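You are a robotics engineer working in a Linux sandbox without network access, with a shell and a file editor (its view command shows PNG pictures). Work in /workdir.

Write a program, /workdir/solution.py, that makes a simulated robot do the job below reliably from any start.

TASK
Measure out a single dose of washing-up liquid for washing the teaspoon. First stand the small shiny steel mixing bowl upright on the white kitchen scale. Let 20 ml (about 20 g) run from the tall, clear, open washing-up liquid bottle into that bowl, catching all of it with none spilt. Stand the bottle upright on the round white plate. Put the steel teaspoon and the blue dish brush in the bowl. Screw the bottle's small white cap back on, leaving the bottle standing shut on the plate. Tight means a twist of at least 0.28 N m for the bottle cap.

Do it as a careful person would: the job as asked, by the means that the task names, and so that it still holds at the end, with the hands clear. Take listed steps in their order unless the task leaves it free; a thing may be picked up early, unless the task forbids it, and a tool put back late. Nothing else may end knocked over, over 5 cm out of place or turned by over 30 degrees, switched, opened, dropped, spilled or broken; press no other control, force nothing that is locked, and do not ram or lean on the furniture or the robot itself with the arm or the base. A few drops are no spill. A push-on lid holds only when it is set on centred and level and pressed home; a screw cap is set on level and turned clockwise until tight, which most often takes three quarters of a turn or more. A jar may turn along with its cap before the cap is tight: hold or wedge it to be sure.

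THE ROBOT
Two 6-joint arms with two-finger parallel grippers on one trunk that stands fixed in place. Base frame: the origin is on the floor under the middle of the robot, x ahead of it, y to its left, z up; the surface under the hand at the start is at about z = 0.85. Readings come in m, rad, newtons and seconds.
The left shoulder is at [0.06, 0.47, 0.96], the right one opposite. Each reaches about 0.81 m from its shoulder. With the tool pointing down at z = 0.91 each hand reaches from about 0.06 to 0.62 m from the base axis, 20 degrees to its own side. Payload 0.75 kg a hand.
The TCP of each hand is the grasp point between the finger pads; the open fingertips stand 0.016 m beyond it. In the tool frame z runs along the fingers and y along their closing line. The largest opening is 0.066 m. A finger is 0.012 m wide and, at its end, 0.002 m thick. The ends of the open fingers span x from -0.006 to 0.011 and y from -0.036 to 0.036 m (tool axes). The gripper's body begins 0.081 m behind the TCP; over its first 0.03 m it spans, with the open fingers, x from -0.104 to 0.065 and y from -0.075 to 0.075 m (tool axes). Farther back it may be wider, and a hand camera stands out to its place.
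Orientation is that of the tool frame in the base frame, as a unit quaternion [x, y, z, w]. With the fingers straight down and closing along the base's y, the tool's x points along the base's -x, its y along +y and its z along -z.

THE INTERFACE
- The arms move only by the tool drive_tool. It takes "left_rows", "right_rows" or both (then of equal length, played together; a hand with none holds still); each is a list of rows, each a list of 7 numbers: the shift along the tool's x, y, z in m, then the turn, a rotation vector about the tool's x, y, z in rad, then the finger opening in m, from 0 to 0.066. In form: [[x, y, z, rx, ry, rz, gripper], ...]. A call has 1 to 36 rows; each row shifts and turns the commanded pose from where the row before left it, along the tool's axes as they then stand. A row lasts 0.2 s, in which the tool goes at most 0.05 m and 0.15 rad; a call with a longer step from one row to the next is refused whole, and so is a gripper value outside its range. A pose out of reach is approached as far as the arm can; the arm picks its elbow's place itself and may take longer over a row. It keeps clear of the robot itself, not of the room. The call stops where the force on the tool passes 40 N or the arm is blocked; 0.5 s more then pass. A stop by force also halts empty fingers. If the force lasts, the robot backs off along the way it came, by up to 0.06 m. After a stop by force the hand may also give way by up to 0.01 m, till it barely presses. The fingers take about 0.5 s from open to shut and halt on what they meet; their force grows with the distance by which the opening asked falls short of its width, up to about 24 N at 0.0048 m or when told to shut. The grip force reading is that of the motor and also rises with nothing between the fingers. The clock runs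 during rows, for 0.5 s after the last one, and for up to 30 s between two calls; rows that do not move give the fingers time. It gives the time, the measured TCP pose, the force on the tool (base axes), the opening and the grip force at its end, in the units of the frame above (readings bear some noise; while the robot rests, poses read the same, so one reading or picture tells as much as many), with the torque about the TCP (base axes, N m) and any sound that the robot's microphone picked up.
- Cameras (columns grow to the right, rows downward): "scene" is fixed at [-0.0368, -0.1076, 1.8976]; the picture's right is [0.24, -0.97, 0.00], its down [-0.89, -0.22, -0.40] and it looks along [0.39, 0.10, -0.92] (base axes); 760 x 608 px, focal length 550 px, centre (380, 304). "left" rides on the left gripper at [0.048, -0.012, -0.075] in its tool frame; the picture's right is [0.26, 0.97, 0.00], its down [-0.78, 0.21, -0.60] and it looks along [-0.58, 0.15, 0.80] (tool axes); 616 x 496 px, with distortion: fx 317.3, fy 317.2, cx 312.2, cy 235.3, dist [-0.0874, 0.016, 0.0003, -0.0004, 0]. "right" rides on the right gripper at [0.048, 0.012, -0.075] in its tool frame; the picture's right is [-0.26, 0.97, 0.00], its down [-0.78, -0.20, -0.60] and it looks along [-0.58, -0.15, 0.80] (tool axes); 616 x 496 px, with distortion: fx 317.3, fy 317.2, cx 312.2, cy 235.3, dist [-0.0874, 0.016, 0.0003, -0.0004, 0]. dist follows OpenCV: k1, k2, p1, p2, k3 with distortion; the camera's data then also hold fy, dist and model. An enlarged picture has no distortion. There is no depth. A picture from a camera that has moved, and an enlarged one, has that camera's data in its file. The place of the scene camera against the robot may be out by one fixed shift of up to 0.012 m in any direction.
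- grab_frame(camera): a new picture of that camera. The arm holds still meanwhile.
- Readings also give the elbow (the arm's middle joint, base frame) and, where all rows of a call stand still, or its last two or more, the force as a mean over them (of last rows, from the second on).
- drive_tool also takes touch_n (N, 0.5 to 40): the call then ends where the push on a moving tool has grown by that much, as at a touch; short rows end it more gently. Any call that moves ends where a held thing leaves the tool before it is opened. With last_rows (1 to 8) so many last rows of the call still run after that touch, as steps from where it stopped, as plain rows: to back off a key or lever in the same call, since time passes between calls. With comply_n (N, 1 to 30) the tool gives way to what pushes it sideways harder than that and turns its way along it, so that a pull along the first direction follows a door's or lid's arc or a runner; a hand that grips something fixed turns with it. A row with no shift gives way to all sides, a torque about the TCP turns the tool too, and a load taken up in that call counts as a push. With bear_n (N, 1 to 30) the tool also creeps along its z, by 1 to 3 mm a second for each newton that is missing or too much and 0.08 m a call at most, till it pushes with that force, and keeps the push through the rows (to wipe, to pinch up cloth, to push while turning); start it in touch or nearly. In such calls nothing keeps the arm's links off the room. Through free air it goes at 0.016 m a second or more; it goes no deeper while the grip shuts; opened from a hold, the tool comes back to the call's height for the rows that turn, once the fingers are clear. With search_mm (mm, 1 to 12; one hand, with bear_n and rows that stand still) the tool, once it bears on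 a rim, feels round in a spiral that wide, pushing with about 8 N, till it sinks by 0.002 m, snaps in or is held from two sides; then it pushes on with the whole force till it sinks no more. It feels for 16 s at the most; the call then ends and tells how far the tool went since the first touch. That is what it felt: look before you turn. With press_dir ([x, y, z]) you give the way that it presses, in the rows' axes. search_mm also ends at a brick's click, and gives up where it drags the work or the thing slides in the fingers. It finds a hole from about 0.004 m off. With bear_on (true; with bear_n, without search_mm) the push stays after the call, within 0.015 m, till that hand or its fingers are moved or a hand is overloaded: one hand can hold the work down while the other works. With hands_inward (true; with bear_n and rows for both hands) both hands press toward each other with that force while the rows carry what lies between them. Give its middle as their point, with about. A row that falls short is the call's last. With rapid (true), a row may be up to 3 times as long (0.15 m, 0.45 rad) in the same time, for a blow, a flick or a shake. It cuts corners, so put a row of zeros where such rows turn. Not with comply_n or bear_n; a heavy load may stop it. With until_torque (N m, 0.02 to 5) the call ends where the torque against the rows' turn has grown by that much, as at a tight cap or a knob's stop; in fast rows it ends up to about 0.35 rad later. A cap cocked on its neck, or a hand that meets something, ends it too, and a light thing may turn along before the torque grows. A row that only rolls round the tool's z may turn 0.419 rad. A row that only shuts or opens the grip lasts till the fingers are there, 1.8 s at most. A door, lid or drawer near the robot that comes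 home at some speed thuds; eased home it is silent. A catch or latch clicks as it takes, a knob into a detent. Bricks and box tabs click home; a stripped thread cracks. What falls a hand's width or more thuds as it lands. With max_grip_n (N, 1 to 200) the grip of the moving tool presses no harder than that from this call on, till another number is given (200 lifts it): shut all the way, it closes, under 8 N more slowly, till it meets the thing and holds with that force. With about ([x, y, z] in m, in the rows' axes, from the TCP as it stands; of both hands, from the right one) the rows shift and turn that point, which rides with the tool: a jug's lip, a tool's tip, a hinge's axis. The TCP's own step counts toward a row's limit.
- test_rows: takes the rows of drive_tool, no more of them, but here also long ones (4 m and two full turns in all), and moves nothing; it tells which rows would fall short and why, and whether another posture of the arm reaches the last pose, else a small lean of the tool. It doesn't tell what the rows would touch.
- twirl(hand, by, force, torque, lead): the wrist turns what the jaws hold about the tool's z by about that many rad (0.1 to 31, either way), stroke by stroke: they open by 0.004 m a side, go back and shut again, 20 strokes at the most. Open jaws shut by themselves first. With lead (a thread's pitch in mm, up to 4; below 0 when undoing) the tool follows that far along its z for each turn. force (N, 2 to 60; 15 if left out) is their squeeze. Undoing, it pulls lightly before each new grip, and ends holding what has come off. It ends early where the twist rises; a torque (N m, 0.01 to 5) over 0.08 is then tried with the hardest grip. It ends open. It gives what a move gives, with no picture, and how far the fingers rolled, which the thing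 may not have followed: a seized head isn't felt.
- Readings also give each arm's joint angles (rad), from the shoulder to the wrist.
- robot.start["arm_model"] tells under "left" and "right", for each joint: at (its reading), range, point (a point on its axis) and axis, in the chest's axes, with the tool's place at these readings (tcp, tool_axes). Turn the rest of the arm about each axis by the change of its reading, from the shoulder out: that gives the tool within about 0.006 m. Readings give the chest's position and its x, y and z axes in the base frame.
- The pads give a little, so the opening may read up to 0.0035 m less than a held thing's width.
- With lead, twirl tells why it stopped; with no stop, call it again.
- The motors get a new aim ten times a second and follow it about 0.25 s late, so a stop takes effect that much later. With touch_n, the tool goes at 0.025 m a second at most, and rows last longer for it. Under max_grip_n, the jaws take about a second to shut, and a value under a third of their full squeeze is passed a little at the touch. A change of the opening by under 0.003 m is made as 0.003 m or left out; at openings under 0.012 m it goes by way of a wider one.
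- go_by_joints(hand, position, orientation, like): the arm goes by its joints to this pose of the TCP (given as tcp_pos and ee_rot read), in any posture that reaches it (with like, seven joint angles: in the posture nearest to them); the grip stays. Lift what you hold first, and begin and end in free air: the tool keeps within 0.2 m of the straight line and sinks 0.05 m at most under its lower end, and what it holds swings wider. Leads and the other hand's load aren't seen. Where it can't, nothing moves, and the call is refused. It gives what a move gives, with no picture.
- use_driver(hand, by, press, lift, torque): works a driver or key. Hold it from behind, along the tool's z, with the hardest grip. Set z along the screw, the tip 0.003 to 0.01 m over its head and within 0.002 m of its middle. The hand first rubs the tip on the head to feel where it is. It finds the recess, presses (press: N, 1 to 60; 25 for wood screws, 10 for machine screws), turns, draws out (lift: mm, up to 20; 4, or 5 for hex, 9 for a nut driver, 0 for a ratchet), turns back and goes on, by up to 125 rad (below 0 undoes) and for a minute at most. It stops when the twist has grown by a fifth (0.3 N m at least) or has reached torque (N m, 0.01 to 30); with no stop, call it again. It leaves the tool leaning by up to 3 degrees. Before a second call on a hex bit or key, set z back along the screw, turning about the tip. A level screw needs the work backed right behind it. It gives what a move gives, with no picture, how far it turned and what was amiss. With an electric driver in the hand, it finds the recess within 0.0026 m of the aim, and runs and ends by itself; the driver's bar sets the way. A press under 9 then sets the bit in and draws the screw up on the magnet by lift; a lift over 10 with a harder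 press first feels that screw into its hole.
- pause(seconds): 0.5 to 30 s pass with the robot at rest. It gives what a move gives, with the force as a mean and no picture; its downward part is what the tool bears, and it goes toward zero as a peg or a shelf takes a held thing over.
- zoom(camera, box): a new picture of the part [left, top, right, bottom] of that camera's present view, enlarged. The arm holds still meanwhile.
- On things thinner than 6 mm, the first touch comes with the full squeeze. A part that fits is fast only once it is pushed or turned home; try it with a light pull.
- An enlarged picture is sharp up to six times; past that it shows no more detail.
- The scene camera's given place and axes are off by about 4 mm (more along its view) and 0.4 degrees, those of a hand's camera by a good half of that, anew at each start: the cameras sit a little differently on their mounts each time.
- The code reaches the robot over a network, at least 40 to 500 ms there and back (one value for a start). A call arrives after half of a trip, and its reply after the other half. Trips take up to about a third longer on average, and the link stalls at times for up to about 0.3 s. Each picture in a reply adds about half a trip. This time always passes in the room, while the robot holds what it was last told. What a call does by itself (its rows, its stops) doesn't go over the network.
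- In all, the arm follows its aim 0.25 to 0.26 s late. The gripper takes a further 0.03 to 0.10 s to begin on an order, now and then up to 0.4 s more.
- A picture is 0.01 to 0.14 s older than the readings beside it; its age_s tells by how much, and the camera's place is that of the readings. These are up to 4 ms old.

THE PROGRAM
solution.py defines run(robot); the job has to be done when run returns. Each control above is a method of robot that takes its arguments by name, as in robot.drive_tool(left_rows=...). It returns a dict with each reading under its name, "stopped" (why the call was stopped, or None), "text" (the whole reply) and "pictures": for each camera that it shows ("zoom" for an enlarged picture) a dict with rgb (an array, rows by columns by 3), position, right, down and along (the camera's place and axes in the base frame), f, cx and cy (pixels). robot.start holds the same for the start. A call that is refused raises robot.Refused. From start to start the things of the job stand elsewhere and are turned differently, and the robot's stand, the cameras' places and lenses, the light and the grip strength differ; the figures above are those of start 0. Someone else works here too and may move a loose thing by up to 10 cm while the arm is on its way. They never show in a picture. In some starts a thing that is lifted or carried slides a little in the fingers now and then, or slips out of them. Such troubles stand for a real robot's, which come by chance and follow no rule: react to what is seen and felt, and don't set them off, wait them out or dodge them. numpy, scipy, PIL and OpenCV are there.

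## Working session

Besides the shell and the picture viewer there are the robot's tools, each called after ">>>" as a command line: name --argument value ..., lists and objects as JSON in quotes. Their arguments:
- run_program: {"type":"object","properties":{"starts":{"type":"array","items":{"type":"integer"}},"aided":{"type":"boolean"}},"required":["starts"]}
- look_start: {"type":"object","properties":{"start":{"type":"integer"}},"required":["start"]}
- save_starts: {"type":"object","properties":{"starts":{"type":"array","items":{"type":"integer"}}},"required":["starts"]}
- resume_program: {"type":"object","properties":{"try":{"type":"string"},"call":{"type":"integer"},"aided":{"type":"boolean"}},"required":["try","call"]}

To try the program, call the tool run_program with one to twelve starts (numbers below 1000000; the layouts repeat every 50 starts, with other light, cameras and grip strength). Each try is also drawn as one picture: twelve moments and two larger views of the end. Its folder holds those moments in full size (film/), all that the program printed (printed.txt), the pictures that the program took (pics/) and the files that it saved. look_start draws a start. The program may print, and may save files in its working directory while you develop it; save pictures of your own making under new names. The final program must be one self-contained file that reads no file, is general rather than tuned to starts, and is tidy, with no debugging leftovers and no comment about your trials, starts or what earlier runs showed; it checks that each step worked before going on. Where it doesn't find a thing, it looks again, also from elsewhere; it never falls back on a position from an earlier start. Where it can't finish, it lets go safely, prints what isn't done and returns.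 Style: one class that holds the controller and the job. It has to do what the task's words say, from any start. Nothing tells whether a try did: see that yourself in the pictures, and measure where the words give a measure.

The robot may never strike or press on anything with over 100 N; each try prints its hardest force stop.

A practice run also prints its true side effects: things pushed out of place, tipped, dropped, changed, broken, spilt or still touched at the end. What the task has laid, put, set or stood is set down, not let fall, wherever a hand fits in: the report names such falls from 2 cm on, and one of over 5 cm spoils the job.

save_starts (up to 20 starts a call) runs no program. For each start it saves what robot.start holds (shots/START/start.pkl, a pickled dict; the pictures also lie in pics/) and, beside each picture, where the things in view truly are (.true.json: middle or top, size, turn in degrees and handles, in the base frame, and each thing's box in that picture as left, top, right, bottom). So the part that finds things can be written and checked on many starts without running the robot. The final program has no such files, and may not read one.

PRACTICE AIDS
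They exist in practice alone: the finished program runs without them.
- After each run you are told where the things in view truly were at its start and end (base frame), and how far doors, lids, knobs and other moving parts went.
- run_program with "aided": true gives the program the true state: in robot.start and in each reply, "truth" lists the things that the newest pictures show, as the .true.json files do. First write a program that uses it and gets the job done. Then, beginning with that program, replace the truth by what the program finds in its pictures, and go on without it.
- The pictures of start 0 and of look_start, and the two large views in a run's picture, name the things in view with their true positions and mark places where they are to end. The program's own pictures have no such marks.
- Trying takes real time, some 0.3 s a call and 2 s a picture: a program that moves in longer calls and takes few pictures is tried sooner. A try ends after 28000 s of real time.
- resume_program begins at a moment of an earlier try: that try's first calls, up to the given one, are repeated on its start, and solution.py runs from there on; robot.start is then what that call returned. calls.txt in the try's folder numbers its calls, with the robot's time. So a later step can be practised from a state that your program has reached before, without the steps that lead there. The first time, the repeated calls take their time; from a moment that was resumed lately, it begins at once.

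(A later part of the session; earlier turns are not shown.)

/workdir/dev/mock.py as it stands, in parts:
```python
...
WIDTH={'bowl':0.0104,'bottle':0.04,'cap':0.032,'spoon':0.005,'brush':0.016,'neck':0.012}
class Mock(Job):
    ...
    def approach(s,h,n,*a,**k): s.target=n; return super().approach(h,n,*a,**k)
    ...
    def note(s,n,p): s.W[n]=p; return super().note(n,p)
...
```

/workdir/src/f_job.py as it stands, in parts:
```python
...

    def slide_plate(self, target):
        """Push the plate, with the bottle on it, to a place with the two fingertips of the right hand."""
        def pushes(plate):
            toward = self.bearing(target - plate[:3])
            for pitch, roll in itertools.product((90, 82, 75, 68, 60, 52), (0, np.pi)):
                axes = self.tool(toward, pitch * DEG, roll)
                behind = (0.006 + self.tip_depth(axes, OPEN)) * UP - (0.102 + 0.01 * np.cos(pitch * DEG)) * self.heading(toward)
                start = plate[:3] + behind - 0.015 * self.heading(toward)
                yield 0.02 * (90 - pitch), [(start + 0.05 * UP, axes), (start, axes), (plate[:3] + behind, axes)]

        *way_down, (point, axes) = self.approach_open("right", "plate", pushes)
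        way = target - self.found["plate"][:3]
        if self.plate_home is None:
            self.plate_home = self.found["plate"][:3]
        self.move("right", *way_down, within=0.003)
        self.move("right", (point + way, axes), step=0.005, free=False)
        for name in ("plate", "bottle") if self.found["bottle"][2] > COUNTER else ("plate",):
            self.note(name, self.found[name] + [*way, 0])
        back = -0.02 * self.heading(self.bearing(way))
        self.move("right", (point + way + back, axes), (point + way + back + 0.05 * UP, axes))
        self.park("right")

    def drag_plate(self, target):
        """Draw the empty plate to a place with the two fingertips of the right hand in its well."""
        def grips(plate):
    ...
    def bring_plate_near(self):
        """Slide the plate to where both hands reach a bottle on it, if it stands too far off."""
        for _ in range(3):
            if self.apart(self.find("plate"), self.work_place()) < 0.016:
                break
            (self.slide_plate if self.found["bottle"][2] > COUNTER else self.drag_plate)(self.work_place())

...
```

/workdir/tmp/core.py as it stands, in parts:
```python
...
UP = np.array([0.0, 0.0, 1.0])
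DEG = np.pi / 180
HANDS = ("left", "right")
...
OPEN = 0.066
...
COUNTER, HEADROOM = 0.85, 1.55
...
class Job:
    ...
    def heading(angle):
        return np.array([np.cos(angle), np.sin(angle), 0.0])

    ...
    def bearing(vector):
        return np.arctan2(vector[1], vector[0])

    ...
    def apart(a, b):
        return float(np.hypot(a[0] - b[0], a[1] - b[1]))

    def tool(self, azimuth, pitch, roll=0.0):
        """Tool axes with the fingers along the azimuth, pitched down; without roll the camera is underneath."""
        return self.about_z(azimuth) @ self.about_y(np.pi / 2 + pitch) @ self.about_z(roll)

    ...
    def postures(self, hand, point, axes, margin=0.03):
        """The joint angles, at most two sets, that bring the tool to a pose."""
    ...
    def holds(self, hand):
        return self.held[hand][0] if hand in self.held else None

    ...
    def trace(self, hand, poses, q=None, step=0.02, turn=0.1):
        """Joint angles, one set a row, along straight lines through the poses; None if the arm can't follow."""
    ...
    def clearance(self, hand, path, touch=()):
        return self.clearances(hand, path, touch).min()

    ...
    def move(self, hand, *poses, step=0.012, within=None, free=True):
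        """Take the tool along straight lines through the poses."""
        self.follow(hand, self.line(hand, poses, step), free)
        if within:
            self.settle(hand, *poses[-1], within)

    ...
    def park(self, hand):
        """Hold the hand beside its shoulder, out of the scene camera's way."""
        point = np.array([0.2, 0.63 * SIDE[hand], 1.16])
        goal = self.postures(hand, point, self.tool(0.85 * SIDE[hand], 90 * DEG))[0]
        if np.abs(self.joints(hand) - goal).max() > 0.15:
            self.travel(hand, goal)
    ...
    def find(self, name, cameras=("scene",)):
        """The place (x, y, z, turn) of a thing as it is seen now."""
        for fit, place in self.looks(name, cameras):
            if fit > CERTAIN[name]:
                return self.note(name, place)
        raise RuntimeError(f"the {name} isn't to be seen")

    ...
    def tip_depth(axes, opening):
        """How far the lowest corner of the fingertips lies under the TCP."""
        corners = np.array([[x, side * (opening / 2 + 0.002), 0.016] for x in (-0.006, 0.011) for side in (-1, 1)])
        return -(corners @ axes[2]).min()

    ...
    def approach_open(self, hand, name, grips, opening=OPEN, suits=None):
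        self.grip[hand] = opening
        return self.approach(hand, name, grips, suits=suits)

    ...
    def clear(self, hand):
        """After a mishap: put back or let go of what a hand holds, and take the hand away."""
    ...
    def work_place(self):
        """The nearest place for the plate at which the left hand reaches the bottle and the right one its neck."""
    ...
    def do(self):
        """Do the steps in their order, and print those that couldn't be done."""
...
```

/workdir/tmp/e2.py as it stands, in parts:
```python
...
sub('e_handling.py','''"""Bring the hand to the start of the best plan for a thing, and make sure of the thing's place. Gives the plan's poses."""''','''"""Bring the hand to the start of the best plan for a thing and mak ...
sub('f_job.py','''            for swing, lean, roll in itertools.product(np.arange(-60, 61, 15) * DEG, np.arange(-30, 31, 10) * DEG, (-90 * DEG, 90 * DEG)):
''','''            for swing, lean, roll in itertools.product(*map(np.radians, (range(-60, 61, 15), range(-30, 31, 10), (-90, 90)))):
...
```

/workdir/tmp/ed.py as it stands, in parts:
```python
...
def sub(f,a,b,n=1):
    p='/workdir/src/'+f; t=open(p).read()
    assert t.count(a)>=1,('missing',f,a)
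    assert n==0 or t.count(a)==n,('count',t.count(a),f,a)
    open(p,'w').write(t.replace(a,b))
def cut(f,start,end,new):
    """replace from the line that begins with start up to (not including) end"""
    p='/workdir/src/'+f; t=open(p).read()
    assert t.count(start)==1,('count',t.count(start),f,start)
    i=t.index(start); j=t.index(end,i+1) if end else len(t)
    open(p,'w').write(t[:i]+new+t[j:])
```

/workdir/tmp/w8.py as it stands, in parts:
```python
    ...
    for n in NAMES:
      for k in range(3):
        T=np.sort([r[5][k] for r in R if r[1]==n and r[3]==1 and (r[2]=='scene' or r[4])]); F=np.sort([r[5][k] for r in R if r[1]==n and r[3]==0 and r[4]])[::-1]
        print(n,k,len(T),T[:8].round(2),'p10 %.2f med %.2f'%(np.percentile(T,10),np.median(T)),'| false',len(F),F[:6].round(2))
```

```bash
cd /workdir; sed -n '255,280p' runs/038_start183/log.txt | cut -c1-200; grep -n "STEP\|LOCATE\|SEARCH\|choose\|MISHAP" runs/038_start183/log.txt | cut -c1-170 | sed -n '1,70p' | grep -v "LOCATE scale"; cat dev/mock.py
```

```text
[287 449.2 r987] MISHAP shut_bottle Traceback (most recent call last):
  File "solution.py", line 1770, in logged
    try: return step()
                ~~~~^^
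  File "solution.py", line 1646, in shut_bottle
    self.bring_plate_near()
    ~~~~~~~~~~~~~~~~~~~~~^^
  File "solution.py", line 1276, in bring_plate_near
    (self.slide_plate if self.found["bottle"][2] > COUNTER else self.drag_plate)(self.work_place())
    ~~~~~~~~~~~~~~~~~~~~~~~~~~~~~~~~~~~~~~~~~~~~~~~~~~~~~~~~~~~~~~~~~~~~~~~~~~~~^^^^^^^^^^^^^^^^^^^
  File "solution.py", line 1239, in slide_plate
    *way_down, (point, axes) = self.approach_open("right", "plate", pushes)
                               ~~~~~~~~~~~~~~~~~~^^^^^^^^^^^^^^^^^^^^^^^^^^
  File "solution.py", line 1091, in approach_open
    return self.approach(hand, name, grips, suits=suits)
           ~~~~~~~~~~~~~^^^^^^^^^^^^^^^^^^^^^^^^^^^^^^^^
  File "solution.py", line 1075, in approach
    q, poses = self.choose(hand, plans(planned), (name, "counter", *touch), suits)
               ~~~~~~~~~~~^^^^^^^^^^^^^^^^^^^^^^^^^^^^^^^^^^^^^^^^^^^^^^^^^^^^^^^^
  File "solution.py", line 1729, in choose
    try: q,poses=super().choose(h,options,*a,**k)
                 ~~~~~~~~~~~~~~^^^^^^^^^^^^^^^^^^
  File "solution.py", line 335, in choose
    raise RuntimeError(f"the {hand} arm has no way to do it")
RuntimeError: the right arm has no way to do it

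1:[0 0.0 r0] ==== STEP survey
4:[2 7.4 r5] SEARCH scale scene
6:[4 7.4 r10] SEARCH bowl scene
7:[6 7.4 r13] LOCATE bowl scene fit 0.76 OK [ 0.4502  0.3338  0.85   -0.    ] moved 0.9 off [-9.8  3.8]  v006_scene.pkl 1.2s
8:[6 7.4 r13] SEARCH plate scene
9:[8 7.4 r15] LOCATE plate scene fit 1.00 OK [ 0.3385 -0.2592  0.85   -0.    ] moved 2.1 off [-4.5  6.8]  v008_scene.pkl 0.9s
10:[8 7.4 r15] SEARCH bottle scene
11:[10 7.4 r26] LOCATE bottle scene fit 0.61 OK [ 0.405  -0.026   0.85   -1.2717] moved 1.5 off [-6.  6.] 0.1 v010_scene.pkl 3.3s
31:[47 80.0 r114] LOCATE bowl scene fit 0.76 OK [ 0.4622  0.3333  0.85   -0.    ] moved 12.0 off [2.2 3.3]  v047_scene.pkl 1.4s
32:[48 80.0 r115] LOCATE plate scene fit 0.69 OK [ 0.3484 -0.265   0.85   -0.    ] moved 11.4 off [5.4 1. ]  v048_scene.pkl 1.1s
33:[49 80.0 r117] LOCATE bottle scene fit 0.61 OK [ 0.4165 -0.0296  0.85   -1.2717] moved 12.1 off [5.5 2.4] 0.1 v049_scene.pkl 2.2s
34:[49 80.0 r117] SEARCH brush scene
35:[51 80.0 r144] LOCATE brush scene fit 0.77 OK [ 0.3018  0.2892  0.85   -1.5708] moved 2.7 off [1.8 9.2] 0.0 v051_scene.pkl 4.4s
36:[51 80.0 r144] SEARCH spoon scene
37:[53 80.0 r178] LOCATE spoon scene fit 0.61 OK [ 0.29   -0.0186  0.85    0.9607] moved 2.5 off [5.  2.4] 1.0 v053_scene.pkl 5.5s
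38:[53 80.0 r178] SEARCH cap scene
39:[55 80.0 r181] LOCATE cap scene fit 0.75 OK [ 0.5249 -0.1768  0.85   -0.    ] moved 2.4  v055_scene.pkl 1.0s
41:[55 80.0 r181] ==== STEP stand_bowl
42:[56 80.0 r182] LOCATE bowl scene fit 0.77 OK [ 0.4622  0.3333  0.85   -0.    ] moved 0.0 off [2.2 3.3]  v056_scene.pkl 1.0s
44:[57 80.0 r183]   choose cost 0.00 best 0.00 126 q [ 0.33 -0.26  2.07  0.    1.12 -1.57] room 0.018 0.0s
46:[60 104.2 r188] LOCATE bowl left fit 0.58 OK [ 0.461   0.3345  0.85   -0.    ] moved 1.7 off [1.  4.5]  v060_left.pkl 0.2s
51:[64 110.3 r193]   choose cost 0.00 best 0.00 39 q [ 0.33 -0.22  2.05 -0.    1.11 -1.57] room 0.026 0.0s
64:[77 130.5 r213] LOCATE bowl scene fit 0.76 OK [ 0.5202  0.1243  0.868  -0.002 ] moved 3.3 off [3.2 4.3]  v077_scene.pkl 1.1s
66:[77 130.5 r213] ==== STEP prepare
67:[78 130.5 r214] LOCATE plate scene fit 0.70 OK [ 0.3493 -0.2645  0.85   -0.    ] moved 1.1 off [6.3 1.5]  v078_scene.pkl 1.0s
68:[78 130.5 r214]   choose cost 0.00 best 0.00 35 q [ 0.56  0.76  0.85 -0.    1.54 -0.  ] room 0.013 0.0s
70:[81 137.8 r220] LOCATE cap right fit 0.76 OK [ 0.5254 -0.1768  0.85   -0.    ] moved 0.5 off [5.4 3.2]  v081_right.pkl 0.0s
75:[85 144.3 r225]   choose cost 0.76 best 0.76 122 q [ 0.56  0.76  0.85 -0.    1.53  0.  ] room 0.029 0.0s
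87:[98 158.9 r240] LOCATE cap right fit 0.73 OK [ 0.556  -0.3279  0.85   -0.2833] moved 0.7 off [6.  3.1]  v098_right.pkl 0.0s
90:[99 163.8 r243] ==== STEP dose
91:[100 163.8 r244] LOCATE bowl scene fit 0.76 OK [ 0.5202  0.1243  0.868  -0.002 ] moved 0.0 off [3.2 4.3]  v100_scene.pkl 1.1s
92:[101 163.8 r245] LOCATE bottle scene fit 0.59 OK [ 0.4163 -0.0294  0.85   -1.2717] moved 0.3 off [5.3 2.6] 0.1 v101_scene.pkl 1.2s
93:[101 163.8 r245]   choose cost 0.00 best 0.00 4 q [ 0.35  0.62  1.55 -1.54 -1.53  0.97] room 0.006 0.0s
94:[101 163.8 r245]   choose cost 0.00 best 0.00 4 q [ 0.35  0.62  1.55 -1.54 -1.53  0.97] room 0.006 0.0s
96:[104 173.9 r253] LOCATE bottle scene fit 0.63 OK [ 0.4165 -0.0296  0.85   -1.2967] moved 0.3 off [5.5 2.4] -1.3 v104_scene.pkl 1.1s
100:[107 180.0 r257]   choose cost 0.00 best 0.00 15 q [ 0.88  0.58  1.39 -2.06  0.72  2.19] room 0.033 0.1s
102:[109 186.5 r265] LOCATE bowl scene fit 0.74 OK [ 0.5202  0.1243  0.868  -0.002 ] moved 0.0 off [3.2 4.3]  v109_scene.pkl 1.3s
103:[109 186.5 r265]   choose cost 0.00 best 0.00 4 q [ 0.85 -0.18  1.89 -0.03  1.26  0.2 ] room 0.122 0.0s
155:[192 307.3 r788] ==== STEP stand_bottle
156:[192 307.3 r788]   choose cost 0.47 best 0.05 72 q [ 1.12  0.31  1.8  -1.28  1.99  2.17] room 0.062 0.0s
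158:[194 311.3 r800] LOCATE plate scene fit 0.03 LOW [ 0.3577 -0.2688  0.85   -0.    ] moved 9.4 off [-64.3  49.2]  v194_scene.pkl 2.8s
159:[196 312.8 r804] LOCATE plate right fit -0.00 LOW [ 0.3493 -0.2645  0.85   -0.    ] moved 0.0 off [-72.7  53.5]  v196_right.pkl 0.0s
160:[196 312.8 r804] SEARCH plate scene
161:[198 312.8 r807] LOCATE plate scene fit 0.89 OK [ 0.4295 -0.3156  0.85   -0.    ] moved 2.5 off [7.5 2.4]  v198_scene.pkl 1.8s
162:[198 312.8 r807]   choose cost 0.01 best 0.01 72 q [ 0.86  0.4   1.65 -1.35  1.93  2.09] room 0.062 0.0s
164:[200 315.9 r813] LOCATE plate scene fit 0.65 OK [ 0.4295 -0.3156  0.85   -0.    ] moved 0.0 off [7.5 2.4]  v200_scene.pkl 1.6s
184:[221 345.2 r860] LOCATE plate scene fit 0.68 OK [ 0.4283 -0.3161  0.85   -0.    ] moved 1.3 off [6.3 1.9]  v221_scene.pkl 1.2s
185:[222 345.2 r861] LOCATE bottle scene fit 0.59 OK [ 0.4306 -0.3182  0.856   2.1371] moved 2.7 off [ 7.6 -0.2] 7.4 v222_scene.pkl 1.4s
187:[222 345.2 r861] ==== STEP put_spoon_in
188:[223 345.2 r862] LOCATE spoon scene fit 0.60 OK [ 0.29   -0.0186  0.85    0.9607] moved 0.0 off [5.  2.4] 1.0 v223_scene.pkl 1.3s
189:[223 345.2 r862]   choose cost 0.70 best 0.00 126 q [ 1.14  0.73  0.93  0.15  1.4  -1.06] room 0.025 0.0s
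190:[223 345.2 r862]   choose cost 0.70 best 0.00 126 q [ 1.14  0.73  0.93  0.15  1.4  -1.06] room 0.025 0.0s
192:[226 355.2 r872] LOCATE spoon left fit 0.53 OK [ 0.2864 -0.019   0.85    0.9893] moved 3.6 off [1.4 2. ] 2.7 v226_left.pkl 0.2s
203:[236 366.5 r883]   choose cost 2.21 best 2.07 12364 q [ 0.65  0.6   0.92  0.2   1.46 -1.5 ] room 0.017 0.5s
205:[238 371.0 r890] LOCATE bowl scene fit 0.63 OK [ 0.5202  0.1243  0.868  -0.002 ] moved 0.0 off [3.2 4.3]  v238_scene.pkl 1.1s
211:[243 380.0 r901]   choose cost 0.00 best 0.00 4 q [ 0.85 -0.18  1.89 -0.03  1.26  0.2 ] room 0.122 0.0s
216:[250 394.9 r917] ==== STEP put_brush_in
217:[251 394.9 r918] LOCATE brush scene fit 0.75 OK [ 0.3018  0.289   0.85   -1.5663] moved 0.2 off [1.8 9. ] 0.3 v251_scene.pkl 1.4s
218:[251 394.9 r918]   choose cost 0.00 best 0.00 126 q [ 0.78  0.05  2.   -0.25  1.35  2.44] room 0.022 0.0s
220:[254 402.7 r926] LOCATE brush left fit 0.86 OK [ 0.3006  0.2902  0.85   -1.5708] moved 1.7 off [ 0.6 10.2] 0.0 v254_left.pkl 0.1s
230:[263 413.0 r936]   choose cost 4.83 best 4.83 5292 q [ 0.84  0.59  1.   -0.93  1.47  1.57] room 0.021 0.5s
232:[265 419.7 r945] LOCATE bowl scene fit 0.55 OK [ 0.52    0.1243  0.868  -0.002 ] moved 0.2 off [3.  4.3]  v265_scene.pkl 1.4s
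245:[277 434.5 r969]   choose cost 0.00 best 0.00 4 q [ 0.85 -0.18  1.89 -0.03  1.26  0.2 ] room 0.144 0.0s
250:[284 449.2 r983] ==== STEP shut_bottle
251:[285 449.2 r984] LOCATE plate scene fit 0.68 OK [ 0.4283 -0.3161  0.85   -0.    ] moved 0.0 off [6.3 1.9]  v285_scene.pkl 1.0s
252:[286 449.2 r986] LOCATE bottle scene fit 0.60 OK [ 0.4306 -0.3182  0.856   2.1121] moved 0.0 off [ 7.6 -0.2] 6.0 v286_scene.pkl 1.4s
253:[287 449.2 r987] LOCATE plate scene fit 0.68 OK [ 0.4283 -0.3161  0.85   -0.    ] moved 0.0 off [6.3 1.9]  v287_scene.pkl 1.3s
"""kinematic mock: checks that the planning works on the saved layouts"""
from dev.off import *
import traceback
NAMES={'scale':'kitchen scale pan','plate':'side plate','bowl':'steel mixing bowl','bottle':'washing-up liquid bottle','cap':'bottle cap','spoon':'teaspoon','brush':'dish brush'}
WIDTH={'bowl':0.0104,'bottle':0.04,'cap':0.032,'spoon':0.005,'brush':0.016,'neck':0.012}
class Mock(Job):
    def __init__(s,i,shake=0):
        super().__init__(NoRobot(load(i))); s.W={}; s.rep=[]; s.nrows=0; s.w=173; s.target=None; s.elbow={}; s.dead=False; s.stepname=''
        T={t['name']:t for t in truth(i)}
        for n,m in NAMES.items():
            if m in T: t=T[m]; s.W[n]=np.r_[(t.get('centre') or t['top'])[:2],COUNTER,0 if n in('scale','plate','bowl','cap') else t['yaw']*DEG]
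        s.W['cap']=s.W['scale']+[0,-0.3,0,0]
        if shake:
            g=np.random.default_rng(i+100*shake); n=['bowl','bottle','cap','spoon','brush','plate'][g.integers(6)]
            for _ in range(200):
                p=s.W[n]+np.r_[g.uniform(.04,.1)*s.heading(g.uniform(0,6.3)),0]; b=np.array(BALLS[n]); c=s.spot(p,b[:,:3])
                ok=p[0]>s.W['scale'][0]+FRONT_EDGE+(.05 if n in('bowl','plate') else .02) and (c[:,0]+b[:,3]).max()<s.W['scale'][0]+.09
                for m in s.W:
                    if m!=n: o=np.array(BALLS[m]); d=s.spot(s.W[m],o[:,:3]); ok&=(np.linalg.norm(c[:,None,:2]-d[:,:2],axis=2)-b[:,3:]-o[:,3]).min()>0.01 and s.apart(p,s.W[m])>.05
                if ok: s.W[n]=p; s.rep.append('moved:'+n); break
    def ask(s,c,**k): return {'stopped':None}
    def fall_in_step(s,h): pass
    def roll(s,h,a,**k): s.drive(h,[s.joints(h)+[0,0,0,0,0,a]])
    def drive(s,h,path,free=True,caution=1,after=None):
        q=path[-1]; s.nrows+=len(path)+4; s.reading[h+'_joint angles']=np.insert(q,2,0); s.reading[h+'_tcp_pos']=s.forward(h,q)[0]
        s.reading['right_ft_torque']=[0,0,0.08+np.clip(s.joints('right')[5]-1.4,0,.37)]
        e=min(p[2] for p in path); k=s.stepname
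        s.elbow[k]=min(s.elbow.get(k,9),e)
    def settle(s,*a,**k): pass
    def fingers(s,h,o):
        s.grip[h]=o=min(o,OPEN); s.reading[h+'_finger_gap']=o
    def grasp(s,h,n): s.grip[h]=0; s.reading[h+'_finger_gap']=WIDTH[n]
    def lower(s,h,p,R,*a,**k): s.move(h,(p-(CAP_DEPTH*UP if k else 0),R)); return True
    def approach(s,h,n,*a,**k): s.target=n; return super().approach(h,n,*a,**k)
    def grab(s,c): return None
    def enlarge(s,*a): return None
    def draw_map(s): pass
    def calibrate(s,h): pass
    def note(s,n,p): s.W[n]=p; return super().note(n,p)
    def search(s,n,v): return 1,s.W[n]
    def locate(s,n,v,near): return 1,s.W[n]
    def weigh(s,v,last=None): s.w+=5; return s.w
    def find_mouth(s,m,axes): return m
    def find_held_cap(s): return s.held['right'][1]
    def turn_bottle(s): s.rep.append('TURN'); super().turn_bottle()
    def slide_plate(s,t): s.rep.append('SLIDE%.0f'%(100*s.apart(t,s.found['plate']))); super().slide_plate(t)
    def drag_plate(s,t): s.rep.append('DRAG%.0f'%(100*s.apart(t,s.found['plate']))); super().drag_plate(t)
    def travel(s,h,g,*a):
        t=time.time(); n=s.nrows; super().travel(h,g,*a)
        if time.time()-t>1.5 or s.nrows-n>90: s.rep.append('(route %s %.0fs %d rows)'%(traceback.extract_stack()[-2].name,time.time()-t,s.nrows-n))
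    def choose(s,h,options,touch=(),*a,**k):
        options=list(options); t=time.time(); q,poses=super().choose(h,options,touch,*a,**k); path=s.trace(h,poses,q); room=s.clearance(h,path,touch)
        c=next(c for c,p in options if p is poses)-min(c for c,p in options); who=traceback.extract_stack()[-2].name; who=s.target if who=='approach' else who
        if who=='bowl' and 'left' in s.held:
            z=s.body(h,path[-1])[:len(s.load[h]),2]-.868; s.rep.append('%s+%.0fmm z%.0f r%.0f'%(s.held[h][0],c/60*1e3,1e3*z.mean(),room*1e3))
        elif room<0.0055 or c>0.9 or time.time()-t>4: s.rep.append('%s(c%.1f r%.0f %.0fs)'%(who,c,room*1e3,time.time()-t))
        return q,poses
    def attempt(s,step):
        s.stepname=step.__name__
        if s.dead or (ONLY and s.stepname not in ONLY+['survey']):
            s.weight=200; return
        try: step()
        except Exception as e:
            s.dead=True; s.rep.append('FAIL in %s: %r @%s'%(step.__name__,e,'>'.join(f.name for f in traceback.extract_tb(e.__traceback__)[1:] if f.name not in('choose','<lambda>'))))
ONLY=os.environ.get('ONLY','').split()
def one(a):
    i,shake=a; s=Mock(i,shake); t=time.time(); s.do()
    return '%2d %3.0fs rows %4d '%(i,time.time()-t,s.nrows)+' '.join(s.rep)+' | '+' '.join('%s %.2f'%(k[:9],e) for k,e in s.elbow.items() if e<0.75)
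if __name__=='__main__':
    from multiprocessing import Pool
    shake=int(os.environ.get('SHAKE',0)); L=list(map(int,sys.argv[1:])) or range(40)
    with Pool(2) as p:
        for r in p.imap(one,[(i,shake) for i in L]): print(r,flush=True)
```

```bash
cd /workdir; for d in runs/0[23]*_start*; do [ -f $d/log.txt ] || continue; awk -v d=${d#runs/} '/==== STEP/{step=$NF} /SEARCH/{ if(step!="survey"&&step!=""){ if(last!=step $5){printf "%s %s %s | ", d, step, $5}; last=step $5} }' $d/log.txt; done | fold -w 200; echo; cat dev/off.py
```

```text
021_start1 stand_bowl bowl | 021_start18 prepare plate | 021_start18 put_spoon_in spoon | 021_start19 put_brush_in bowl | 021_start25 stand_bowl bowl | 021_start25 put_brush_in bowl | 021_start28 shut
_bottle cap | 021_start67 put_brush_in bowl | 021_start8 put_spoon_in spoon | 022_start24 prepare plate | 022_start24 stand_bottle bottle | 022_start24 put_spoon_in spoon | 022_start24 shut_bottle bot
tle | 022_start24 return_plate bottle | 022_start68 put_spoon_in spoon | 023_start21 put_spoon_in spoon | 023_start24 put_spoon_in spoon | 023_start9 stand_bowl bowl | 024_start21 stand_bowl bowl | 02
4_start27 prepare plate | 024_start29 prepare plate | 024_start31 prepare plate | 025_start35 prepare plate | 025_start39 stand_bowl bowl | 025_start56 stand_bowl bowl | 025_start67 put_brush_in brush
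 | 025_start68 stand_bowl bowl | 025_start73 prepare plate | 025_start81 prepare plate | 025_start81 put_spoon_in spoon | 026_start101 put_spoon_in spoon | 026_start105 stand_bowl bowl | 026_start109 
stand_bowl bowl | 026_start112 stand_bowl bowl | 026_start113 prepare plate | 028_start101 put_spoon_in spoon | 029_start118 put_brush_in brush | 029_start120 stand_bowl bowl | 029_start136 put_brush_
in brush | 038_start171 prepare plate | 038_start183 stand_bottle plate | 
"""offline helpers: a Job without a robot"""
import sys,glob,pickle,numpy as np,cv2,os,time
sys.path.insert(0,'/workdir')
from tools_mont import load,truth,mont
src=''.join(open(f).read() for f in sorted(glob.glob('/workdir/src/[a-y]_*.py')))
open('/workdir/tmp/core_mod.py','w').write(src); sys.path.insert(0,'/workdir/tmp')
from core_mod import *
np.set_printoptions(precision=4, suppress=True, linewidth=220)
class NoRobot:
    class Refused(Exception): pass
    def __init__(s,start): s.start=start
def job(i=0): return Job(NoRobot(load(i)))
def P(f): return pickle.load(open(f,'rb'))
def show(im,name='m'): cv2.imwrite('/workdir/tmp/%s.png'%name,np.ascontiguousarray(im[...,::-1] if im.ndim==3 else im))
```

```bash
cd /workdir; python3 - <<'E'
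t=open('dev/mock.py').read()
t=t.replace("""        if shake:
            g=np.random.default_rng(i+100*shake); n=['bowl','bottle','cap','spoon','brush','plate'][g.integers(6)]
            for _ in range(200):""","""        s.g=np.random.default_rng(i+100*shake); s.late=os.environ.get('LATE')
        if shake and not s.late: s.shift(['bowl','bottle','cap','spoon','brush','plate'][s.g.integers(6)])
    def shift(s,n):
            g=s.g; s.late=None
            for _ in range(200):""")
t=t.replace("s.rep.append('moved:'+n); break","s.rep.append('moved:%s(%.2f %.2f)'%(n,p[0]-s.W['scale'][0],p[1])); break")
t=t.replace("def approach(s,h,n,*a,**k): s.target=n; return super().approach(h,n,*a,**k)","""def approach(s,h,n,*a,**k):
        s.target=n
        if s.late==n: s.shift(n)
        return super().approach(h,n,*a,**k)""")
open('dev/mock.py','w').write(t)
E
for k in 1 2 3; do LATE=plate SHAKE=$k ./py dev/mock.py > tmp/late_plate_$k.txt; done; cat tmp/late_plate_*.txt | grep -c .; grep -h FAIL tmp/late_plate_*.txt | sed 's/spoon+.*brush+[0-9]*mm z[0-9]* r[0-9]*//' | cut -c1-260
```

```text
120
 8   3s rows  892 moved:plate(-0.15 -0.16)  SLIDE4 FAIL in shut_bottle: RuntimeError('the right arm has no way to do it') @shut_bottle>bring_plate_near>slide_plate>slide_plate>approach_open>approach>approach | 
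 9   3s rows  884 moved:plate(-0.10 -0.24)  SLIDE8 FAIL in shut_bottle: RuntimeError('the right arm has no way to do it') @shut_bottle>bring_plate_near>slide_plate>slide_plate>approach_open>approach>approach | 
28   3s rows  959 TURN bottle(c1.1 r12 0s) moved:plate(-0.19 -0.18)  SLIDE3 FAIL in shut_bottle: RuntimeError('the right arm has no way to do it') @shut_bottle>bring_plate_near>slide_plate>slide_plate>approach_open>approach>approach | 
 8   3s rows  893 moved:plate(-0.15 -0.16)  SLIDE4 FAIL in shut_bottle: RuntimeError('the right arm has no way to do it') @shut_bottle>bring_plate_near>slide_plate>slide_plate>approach_open>approach>approach | 
 9   3s rows  889 moved:plate(-0.14 -0.23)  SLIDE5 FAIL in shut_bottle: RuntimeError('the right arm has no way to do it') @shut_bottle>bring_plate_near>slide_plate>slide_plate>approach_open>approach>approach | 
24   4s rows 1476 DRAG4 moved:plate(-0.22 -0.32) TURN  SLIDE7 FAIL in return_plate: RuntimeError('the right arm has no way to do it') @return_plate>slide_plate>slide_plate>approach_open>approach>approach | put_spoon 0.64
28   3s rows  951 TURN bottle(c1.1 r12 0s) moved:plate(-0.12 -0.28)  SLIDE7 FAIL in shut_bottle: RuntimeError('the right arm has no way to do it') @shut_bottle>bring_plate_near>slide_plate>slide_plate>approach_open>approach>approach | 
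```

```bash
cd /workdir; cat > tmp/p1.py <<'E'
import os; os.environ['LATE']='plate'
from dev.mock import *
class M(Mock):
    def choose(s,h,options,touch=(),*a,**k):
        options=list(options)
        try: return super().choose(h,options,touch,*a,**k)
        except RuntimeError:
            print('NONE',h,touch,'plate',s.found['plate'],'cap',s.found['cap'],'bowl',s.found['bowl'],'work',s.work_place(),'home',s.plate_home)
            for c,poses in options:
                for q in s.postures(h,*poses[0]):
                    path=s.trace(h,poses,q,0.03,0.2)
                    if path is None: print('  c',c,'no path'); continue
                    r={}; ob=s.obstacles
                    for n in ob:
                        s.obstacles={n:ob[n]}; r[n]=round(1e3*s.clearance(h,path,touch))
                    s.obstacles=ob
                    print('  c %.2f'%c,poses[0][0],'elbow %.2f'%min(p[2] for p in path),{n:v for n,v in r.items() if v<15})
                if not s.postures(h,*poses[0]): print('  c %.2f'%c,poses[0][0],'no posture')
            raise
for i,k in ((8,1),(9,1),(28,1),(24,3)):
    s=M(i,k); s.do(); print(i,s.rep[-1][:60])
E
./py tmp/p1.py
```

```text
NONE right ('plate', 'counter') plate [ 0.3643 -0.161   0.85    0.    ] cap [ 0.53   -0.21    0.85   -0.0592] bowl [0.518 0.12  0.868 0.   ] work [ 0.3393 -0.186   0.85  ] home None
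  c 0.00 [ 0.447  -0.0783  0.922 ] no posture
  c 0.00 [ 0.447  -0.0783  0.922 ] elbow 0.85 {'plate': 11, 'bowl': 11, 'bottle': -40}
  c 0.16 [ 0.448  -0.0773  0.9234] no posture
  c 0.16 [ 0.448  -0.0773  0.9227] elbow 0.43 {'plate': 14, 'bowl': -1, 'bottle': -40}
  c 0.30 [ 0.4489 -0.0764  0.9243] no posture
  c 0.30 [ 0.4489 -0.0764  0.923 ] no posture
  c 0.44 [ 0.4497 -0.0756  0.925 ] no posture
  c 0.44 [ 0.4497 -0.0756  0.9231] no posture
  c 0.60 [ 0.4506 -0.0747  0.9254] no posture
  c 0.60 [ 0.4506 -0.0747  0.9229] no posture
  c 0.76 [ 0.4514 -0.0739  0.9254] no posture
  c 0.76 [ 0.4514 -0.0739  0.9223] no posture
8 FAIL in shut_bottle: RuntimeError('the right arm has no way 
9 SLIDE7
NONE right ['bottle'] plate [ 0.389 -0.246  0.85   0.   ] cap [ 0.56   -0.34    0.85   -0.3354] bowl [0.568 0.186 0.868 0.   ] work [ 0.384 -0.241  0.85 ] home None
  c 0.00 [ 0.6163 -0.0477  1.    ] no posture
  c 0.30 [ 0.6163 -0.0477  1.015 ] no posture
  c 0.00 [0.5017 0.0937 1.    ] no posture
  c 0.30 [0.5017 0.0937 1.015 ] no posture
28 moved:plate(-0.22 -0.27)
NONE right ['bottle'] plate [ 0.374 -0.248  0.85   0.   ] cap [ 0.56  -0.34   0.85  -0.187] bowl [ 0.568  0.07   0.868 -0.   ] work [ 0.374 -0.248  0.85 ] home [ 0.3507 -0.3163  0.85  ]
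  c 0.00 [ 0.6657 -0.1558  1.    ] no posture
  c 0.30 [ 0.6657 -0.1558  1.015 ] no posture
  c 0.00 [ 0.5203 -0.0462  1.    ] no posture
  c 0.30 [ 0.5203 -0.0462  1.015 ] no posture
NONE right ('plate', 'counter') plate [ 0.374 -0.248  0.85   0.   ] cap [ 0.374  -0.248   1.132   2.0071] bowl [ 0.568  0.07   0.868 -0.   ] work [ 0.374 -0.248  0.85 ] home [ 0.3507 -0.3163  0.85  ]
  c 0.00 [ 0.4117 -0.1373  0.922 ] elbow 1.33 {'plate': 13, 'bottle': -36, 'cap': -21}
  c 0.00 [ 0.4117 -0.1373  0.922 ] elbow 1.33 {'plate': 11, 'bottle': -22, 'cap': -4}
  c 0.16 [ 0.4122 -0.1359  0.9234] elbow 1.17 {'bottle': -22, 'cap': -4}
  c 0.16 [ 0.4122 -0.1359  0.9227] elbow 1.18 {'plate': 14, 'bottle': -18, 'cap': 3}
  c 0.30 [ 0.4126 -0.1348  0.9243] elbow 1.02 {'bottle': -10, 'cap': 11}
  c 0.30 [ 0.4126 -0.1348  0.923 ] elbow 1.02 {'bottle': -10}
  c 0.44 [ 0.4129 -0.1337  0.925 ] elbow 0.84 {'bottle': -3}
  c 0.44 [ 0.4129 -0.1337  0.9231] elbow 0.84 {'bottle': -4}
  c 0.60 [ 0.4134 -0.1325  0.9254] elbow 0.57 {'bottle': 1}
  c 0.60 [ 0.4134 -0.1325  0.9229] elbow 0.58 {'bowl': 12, 'bottle': 1}
  c 0.76 [ 0.4137 -0.1314  0.9254] no posture
  c 0.76 [ 0.4137 -0.1314  0.9223] no posture
24 FAIL in return_plate: RuntimeError('the right arm has no way
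```

```bash
cd /workdir; cp -r src tmp/src_038; cat > tmp/e1.py <<'E'
import sys; sys.path.insert(0,'/workdir/tmp')
from ed import *
cut('f_job.py','    def slide_plate(self, target):','    def drag_plate','''    def slide_plate(self, target):
        """Push the plate, with the bottle on it, toward a place with the fingertips of the right hand; aslant if need be."""
        def pushes(plate):
            for swing, pitch, roll in itertools.product(range(-60, 61, 15), (90, 82, 75, 68, 60, 52), (0, np.pi)):
                toward = self.bearing(target - plate[:3]) + swing * DEG
                axes = self.tool(toward, pitch * DEG, roll)
                behind = (0.006 + self.tip_depth(axes, OPEN)) * UP - (0.102 + 0.01 * np.cos(pitch * DEG)) * self.heading(toward)
                start = plate[:3] + behind - 0.015 * self.heading(toward)
                cost = 0.02 * (90 - pitch) + 0.06 * abs(swing)
                yield cost, [(start + 0.05 * UP, axes), (start, axes), (plate[:3] + behind, axes)]

        *way_down, (point, axes) = self.approach_open("right", "plate", pushes)
        ahead, way = self.heading(self.bearing(point - way_down[1][0])), target - self.found["plate"][:3]
        way = ahead * max(way @ ahead, way @ way / (2 * max(way @ ahead, 0.02)))
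        if self.plate_home is None:
            self.plate_home = self.found["plate"][:3]
        self.move("right", *way_down, within=0.003)
        self.move("right", (point + way, axes), step=0.005, free=False)
        for name in ("plate", "bottle") if self.found["bottle"][2] > COUNTER else ("plate",):
            self.note(name, self.found[name] + [*way, 0])
        self.move("right", (point + way - 0.02 * ahead, axes), (point + way - 0.02 * ahead + 0.05 * UP, axes))
        self.park("right")

''')
sub('f_job.py','''        for _ in range(3):
            if self.apart(self.find("plate"), self.work_place()) < 0.016:''','''        for _ in range(5):
            if self.apart(self.find("plate"), self.work_place()) < 0.016:''')
sub('f_job.py','''        for _ in range(3):
            if self.plate_home is None or''','''        for _ in range(5):
            if self.plate_home is None or''')
E
./py tmp/e1.py; for k in 1 2 3 4 5; do LATE=plate SHAKE=$k ./py dev/mock.py > tmp/late_plate_$k.txt; done; grep  "FAIL\|SLIDE.*SLIDE.*SLIDE" tmp/late_plate_*.txt | sed 's/spoon+.*brush+[0-9]*mm z[0-9]* r[0-9]*//' | cut -c16-260
```

```text
1.txt: 8   6s rows 1623 moved:plate(-0.15 -0.16)  SLIDE4 plate(c3.9 r16 0s) SLIDE2 plate(c3.0 r11 0s) SLIDE5 | shut_bott 0.60
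2.txt: 9   5s rows 1707 moved:plate(-0.10 -0.24)  SLIDE8 plate(c3.0 r14 0s) SLIDE5 plate(c2.9 r4 0s) SLIDE3 plate(c1.2 r8 0s) SLIDE8 | shut_bott 0.63
3.txt: 8   6s rows 1624 moved:plate(-0.15 -0.16)  SLIDE4 plate(c3.9 r16 0s) SLIDE2 plate(c3.0 r11 0s) SLIDE5 | shut_bott 0.59
3.txt: 9   6s rows 1599 moved:plate(-0.14 -0.23)  SLIDE5 plate(c3.0 r14 0s) SLIDE3 plate(c2.1 r10 0s) SLIDE6 | shut_bott 0.49
3.txt:28   7s rows 1756 TURN bottle(c1.1 r12 0s) moved:plate(-0.12 -0.28)  SLIDE7 plate(c2.4 r8 0s) SLIDE3 plate(c3.0 r16 0s) SLIDE2 plate(c3.0 r15 0s) SLIDE7 | shut_bott 0.59
4.txt: 8   6s rows 1751 moved:plate(-0.19 -0.11)  SLIDE5 plate(c3.0 r13 0s) SLIDE3 plate(c3.0 r16 0s) SLIDE2 plate(c2.1 r10 0s) SLIDE4 | shut_bott 0.63
5.txt: 8   5s rows 1764 moved:plate(-0.18 -0.10)  SLIDE6 plate(c3.0 r13 0s) SLIDE4 plate(c3.0 r11 0s) SLIDE2 plate(c3.0 r16 0s) SLIDE5 | shut_bott 0.49
5.txt:28   7s rows 1809 TURN bottle(c1.1 r12 0s) moved:plate(-0.19 -0.15)  SLIDE5 plate(c3.0 r16 0s) SLIDE3 plate(c3.0 r7 0s) SLIDE2 plate(c2.2 r15 0s) SLIDE5 | shut_bott 0.56
```

```bash
cd /workdir; cat > tmp/late.sh <<'E'
for n in "$@"; do for k in 1 2; do LATE=$n SHAKE=$k ./py dev/mock.py > tmp/late_${n}_$k.txt; done; done
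E
timeout 575 bash tmp/late.sh bottle cap bowl; grep  "FAIL" tmp/late_{bottle,cap,bowl}_*.txt | sed 's/spoon+.*brush+[0-9]*mm z[0-9]* r[0-9]*//' | cut -c10-260; wc -l tmp/late_*
```

```text
bottle_1.txt: 9   0s rows  282 moved:bottle(-0.08 -0.11) FAIL in dose: RuntimeError('the right arm has no way to do it') @dose>take_bottle>approach>approach | 
bottle_1.txt:32   0s rows  282 moved:bottle(0.02 -0.11) FAIL in dose: RuntimeError('the right arm has no way to do it') @dose>take_bottle>approach>approach | dose 0.44
bottle_2.txt:28   1s rows  274 TURN moved:bottle(0.05 0.01) bottle(c1.1 r12 0s) FAIL in dose: RuntimeError('the right arm has no way to do it') @dose>take_bottle>turn_bottle>turn_bottle>approach_open>approach>approach | 
bottle_2.txt:32   0s rows  282 moved:bottle(-0.03 -0.13) FAIL in dose: RuntimeError('the right arm has no way to do it') @dose>take_bottle>approach>approach | dose 0.44
bottle_2.txt:34   1s rows  373 DRAG8 moved:bottle(-0.04 -0.17) FAIL in dose: RuntimeError('the right arm has no way to do it') @dose>take_bottle>approach>approach | 
cap_1.txt:23   0s rows  263 DRAG2 moved:cap(0.02 -0.08) FAIL in prepare: RuntimeError('the right arm has no way to do it') @prepare>lay_cap_ready>approach_open>approach>approach | 
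cap_2.txt:23   1s rows  263 DRAG2 moved:cap(0.02 -0.05) FAIL in prepare: RuntimeError('the right arm has no way to do it') @prepare>lay_cap_ready>approach_open>approach>approach | 
   40 tmp/late_bottle_1.txt
   40 tmp/late_bottle_2.txt
   40 tmp/late_bowl_1.txt
   15 tmp/late_bowl_2.txt
   40 tmp/late_cap_1.txt
   40 tmp/late_cap_2.txt
   40 tmp/late_plate_1.txt
   40 tmp/late_plate_2.txt
   40 tmp/late_plate_3.txt
   40 tmp/late_plate_4.txt
   40 tmp/late_plate_5.txt
  415 total
```

```bash
cd /workdir; python3 - <<'E'
t=open('dev/mock.py').read()
i=t.index("        try: step()\n"); j=t.index("ONLY=os")
t=t[:i]+'''        for k in range(3):
            try: return step()
            except Exception as e:
                s.rep.append('%s in %s: %r @%s'%('FAIL' if k==2 else 'retry',step.__name__,e,'>'.join(f.name for f in traceback.extract_tb(e.__traceback__)[1:] if f.name not in('choose','<lambda>')) if k!=1 else ''))
            for h in HANDS[::-1]:
                with contextlib.suppress(RuntimeError): s.clear(h)
        s.dead=step.__name__!='prepare'
        return 'x'
'''+t[j:]
t=t.replace("s.reading[h+'_finger_gap']=o\n","s.reading[h+'_finger_gap']=WIDTH[s.holds(h)] if o==0 and h in s.held else o\n")
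open('dev/mock.py','w').write(t)
E
(LATE=bottle SHAKE=1 ./py dev/mock.py 9 32; LATE=bottle SHAKE=2 ./py dev/mock.py 28 32 34; LATE=cap SHAKE=1 ./py dev/mock.py 23;  LATE=cap SHAKE=2 ./py dev/mock.py 23) | sed 's/spoon+.*brush+[0-9]*mm z[0-9]* r[0-9]*//' | cut -c1-520; cat tmp/late_bowl_*.txt | grep -c FAIL
```

```text
 9   4s rows 1463 moved:bottle(-0.08 -0.11) retry in dose: RuntimeError('the right arm has no way to do it') @dose>take_bottle>approach>approach TURN  | 
32   3s rows 1461 moved:bottle(0.02 -0.11) retry in dose: RuntimeError('the right arm has no way to do it') @dose>take_bottle>approach>approach TURN  | dose 0.38
28   1s rows  301 TURN moved:bottle(0.05 0.01) bottle(c1.1 r12 0s) retry in dose: RuntimeError('the right arm has no way to do it') @dose>take_bottle>turn_bottle>turn_bottle>approach_open>approach>approach TURN retry in dose: RuntimeError('the right arm has no way to do it') @ TURN FAIL in dose: RuntimeError('the right arm has no way to do it') @dose>take_bottle>turn_bottle>turn_bottle>approach_open>approach>approach | 
32   3s rows 1464 moved:bottle(-0.03 -0.13) retry in dose: RuntimeError('the right arm has no way to do it') @dose>take_bottle>approach>approach TURN  | dose 0.38
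34   6s rows 1650 DRAG8 moved:bottle(-0.04 -0.17) retry in dose: RuntimeError('the right arm has no way to do it') @dose>take_bottle>approach>approach TURN  SLIDE8 | shut_bott 0.62
Not done: dose the liquid, as x.
23   3s rows  940 DRAG2 moved:cap(0.02 -0.08) retry in prepare: RuntimeError('the right arm has no way to do it') @prepare>lay_cap_ready>approach_open>approach>approach retry in prepare: RuntimeError('the right arm has no way to do it') @ FAIL in prepare: RuntimeError('the right arm has no way to do it') @prepare>lay_cap_ready>approach_open>approach>approach  retry in shut_bottle: RuntimeError('the right arm has no way to do it') @shut_bottle>lay_cap_ready>approach_open>approach>approach retry in shut_bottle: Runti
Not done: screw the cap on, as x.
23   3s rows  938 DRAG2 moved:cap(0.02 -0.05) retry in prepare: RuntimeError('the right arm has no way to do it') @prepare>lay_cap_ready>approach_open>approach>approach retry in prepare: RuntimeError('the right arm has no way to do it') @ FAIL in prepare: RuntimeError('the right arm has no way to do it') @prepare>lay_cap_ready>approach_open>approach>approach  retry in shut_bottle: RuntimeError('the right arm has no way to do it') @shut_bottle>lay_cap_ready>approach_open>approach>approach retry in shut_bottle: Runti
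Not done: screw the cap on, as x.
0
```

>>> save_starts --starts '[100,101,102,103,104,105,106,107,108,109,110,111,112,113,114,115,116,117,118,119]'

```text
shots/100: start.pkl, pics/000_scene.true.json, pics/000_right.true.json, pics/000_left.true.json
shots/101: start.pkl, pics/000_scene.true.json, pics/000_right.true.json, pics/000_left.true.json
shots/102: start.pkl, pics/000_scene.true.json, pics/000_right.true.json, pics/000_left.true.json
shots/103: start.pkl, pics/000_scene.true.json, pics/000_right.true.json, pics/000_left.true.json
shots/104: start.pkl, pics/000_scene.true.json, pics/000_right.true.json, pics/000_left.true.json
shots/105: start.pkl, pics/000_scene.true.json, pics/000_right.true.json, pics/000_left.true.json
shots/106: start.pkl, pics/000_scene.true.json, pics/000_right.true.json, pics/000_left.true.json
shots/107: start.pkl, pics/000_scene.true.json, pics/000_right.true.json, pics/000_left.true.json
shots/108: start.pkl, pics/000_scene.true.json, pics/000_right.true.json, pics/000_left.true.json
shots/109: start.pkl, pics/000_scene.true.json, pics/000_right.true.json, pics/000_left.true.json
shots/110: start.pkl, pics/000_scene.true.json, pics/000_right.true.json, pics/000_left.true.json
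shots/111: start.pkl, pics/000_scene.true.json, pics/000_right.true.json, pics/000_left.true.json
shots/112: start.pkl, pics/000_scene.true.json, pics/000_right.true.json, pics/000_left.true.json
shots/113: start.pkl, pics/000_scene.true.json, pics/000_right.true.json, pics/000_left.true.json
shots/114: start.pkl, pics/000_scene.true.json, pics/000_right.true.json, pics/000_left.true.json
shots/115: start.pkl, pics/000_scene.true.json, pics/000_right.true.json, pics/000_left.true.json
shots/116: start.pkl, pics/000_scene.true.json, pics/000_right.true.json, pics/000_left.true.json
shots/117: start.pkl, pics/000_scene.true.json, pics/000_right.true.json, pics/000_left.true.json
shots/118: start.pkl, pics/000_scene.true.json, pics/000_right.true.json, pics/000_left.true.json
shots/119: start.pkl, pics/000_scene.true.json, pics/000_right.true.json, pics/000_left.true.json
```

>>> save_starts --starts '[120,121,122,123,124,125,126,127,128,129,130,131,132,133,134,135,136,137,138,139]'

```text
shots/120: start.pkl, pics/000_scene.true.json, pics/000_right.true.json, pics/000_left.true.json
shots/121: start.pkl, pics/000_scene.true.json, pics/000_right.true.json, pics/000_left.true.json
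shots/122: start.pkl, pics/000_scene.true.json, pics/000_right.true.json, pics/000_left.true.json
shots/123: start.pkl, pics/000_scene.true.json, pics/000_right.true.json, pics/000_left.true.json
shots/124: start.pkl, pics/000_scene.true.json, pics/000_right.true.json, pics/000_left.true.json
shots/125: start.pkl, pics/000_scene.true.json, pics/000_right.true.json, pics/000_left.true.json
shots/126: start.pkl, pics/000_scene.true.json, pics/000_right.true.json, pics/000_left.true.json
shots/127: start.pkl, pics/000_scene.true.json, pics/000_right.true.json, pics/000_left.true.json
shots/128: start.pkl, pics/000_scene.true.json, pics/000_right.true.json, pics/000_left.true.json
shots/129: start.pkl, pics/000_scene.true.json, pics/000_right.true.json, pics/000_left.true.json
shots/130: start.pkl, pics/000_scene.true.json, pics/000_right.true.json, pics/000_left.true.json
shots/131: start.pkl, pics/000_scene.true.json, pics/000_right.true.json, pics/000_left.true.json
shots/132: start.pkl, pics/000_scene.true.json, pics/000_right.true.json, pics/000_left.true.json
shots/133: start.pkl, pics/000_scene.true.json, pics/000_right.true.json, pics/000_left.true.json
shots/134: start.pkl, pics/000_scene.true.json, pics/000_right.true.json, pics/000_left.true.json
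shots/135: start.pkl, pics/000_scene.true.json, pics/000_right.true.json, pics/000_left.true.json
shots/136: start.pkl, pics/000_scene.true.json, pics/000_right.true.json, pics/000_left.true.json
shots/137: start.pkl, pics/000_scene.true.json, pics/000_right.true.json, pics/000_left.true.json
shots/138: start.pkl, pics/000_scene.true.json, pics/000_right.true.json, pics/000_left.true.json
shots/139: start.pkl, pics/000_scene.true.json, pics/000_right.true.json, pics/000_left.true.json
```

>>> save_starts --starts '[150,151,152,153,154,155,156,157,158,159,160,161,162,163,164,165,166,167,168,169]'

```text
shots/150: start.pkl, pics/000_scene.true.json, pics/000_right.true.json, pics/000_left.true.json
shots/151: start.pkl, pics/000_scene.true.json, pics/000_right.true.json, pics/000_left.true.json
shots/152: start.pkl, pics/000_scene.true.json, pics/000_right.true.json, pics/000_left.true.json
shots/153: start.pkl, pics/000_scene.true.json, pics/000_right.true.json, pics/000_left.true.json
shots/154: start.pkl, pics/000_scene.true.json, pics/000_right.true.json, pics/000_left.true.json
shots/155: start.pkl, pics/000_scene.true.json, pics/000_right.true.json, pics/000_left.true.json
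shots/156: start.pkl, pics/000_scene.true.json, pics/000_right.true.json, pics/000_left.true.json
shots/157: start.pkl, pics/000_scene.true.json, pics/000_right.true.json, pics/000_left.true.json
shots/158: start.pkl, pics/000_scene.true.json, pics/000_right.true.json, pics/000_left.true.json
shots/159: start.pkl, pics/000_scene.true.json, pics/000_right.true.json, pics/000_left.true.json
shots/160: start.pkl, pics/000_scene.true.json, pics/000_right.true.json, pics/000_left.true.json
shots/161: start.pkl, pics/000_scene.true.json, pics/000_right.true.json, pics/000_left.true.json
shots/162: start.pkl, pics/000_scene.true.json, pics/000_right.true.json, pics/000_left.true.json
shots/163: start.pkl, pics/000_scene.true.json, pics/000_right.true.json, pics/000_left.true.json
shots/164: start.pkl, pics/000_scene.true.json, pics/000_right.true.json, pics/000_left.true.json
shots/165: start.pkl, pics/000_scene.true.json, pics/000_right.true.json, pics/000_left.true.json
shots/166: start.pkl, pics/000_scene.true.json, pics/000_right.true.json, pics/000_left.true.json
shots/167: start.pkl, pics/000_scene.true.json, pics/000_right.true.json, pics/000_left.true.json
shots/168: start.pkl, pics/000_scene.true.json, pics/000_right.true.json, pics/000_left.true.json
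shots/169: start.pkl, pics/000_scene.true.json, pics/000_right.true.json, pics/000_left.true.json
```

>>> save_starts --starts '[170,171,172,173,174,175,176,177,178,179,180,181,182,183,184,185,186,187,188,189]'

```text
shots/170: start.pkl, pics/000_scene.true.json, pics/000_right.true.json, pics/000_left.true.json
shots/171: start.pkl, pics/000_scene.true.json, pics/000_right.true.json, pics/000_left.true.json
shots/172: start.pkl, pics/000_scene.true.json, pics/000_right.true.json, pics/000_left.true.json
shots/173: start.pkl, pics/000_scene.true.json, pics/000_right.true.json, pics/000_left.true.json
shots/174: start.pkl, pics/000_scene.true.json, pics/000_right.true.json, pics/000_left.true.json
shots/175: start.pkl, pics/000_scene.true.json, pics/000_right.true.json, pics/000_left.true.json
shots/176: start.pkl, pics/000_scene.true.json, pics/000_right.true.json, pics/000_left.true.json
shots/177: start.pkl, pics/000_scene.true.json, pics/000_right.true.json, pics/000_left.true.json
shots/178: start.pkl, pics/000_scene.true.json, pics/000_right.true.json, pics/000_left.true.json
shots/179: start.pkl, pics/000_scene.true.json, pics/000_right.true.json, pics/000_left.true.json
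shots/180: start.pkl, pics/000_scene.true.json, pics/000_right.true.json, pics/000_left.true.json
shots/181: start.pkl, pics/000_scene.true.json, pics/000_right.true.json, pics/000_left.true.json
shots/182: start.pkl, pics/000_scene.true.json, pics/000_right.true.json, pics/000_left.true.json
shots/183: start.pkl, pics/000_scene.true.json, pics/000_right.true.json, pics/000_left.true.json
shots/184: start.pkl, pics/000_scene.true.json, pics/000_right.true.json, pics/000_left.true.json
shots/185: start.pkl, pics/000_scene.true.json, pics/000_right.true.json, pics/000_left.true.json
shots/186: start.pkl, pics/000_scene.true.json, pics/000_right.true.json, pics/000_left.true.json
shots/187: start.pkl, pics/000_scene.true.json, pics/000_right.true.json, pics/000_left.true.json
shots/188: start.pkl, pics/000_scene.true.json, pics/000_right.true.json, pics/000_left.true.json
shots/189: start.pkl, pics/000_scene.true.json, pics/000_right.true.json, pics/000_left.true.json
```

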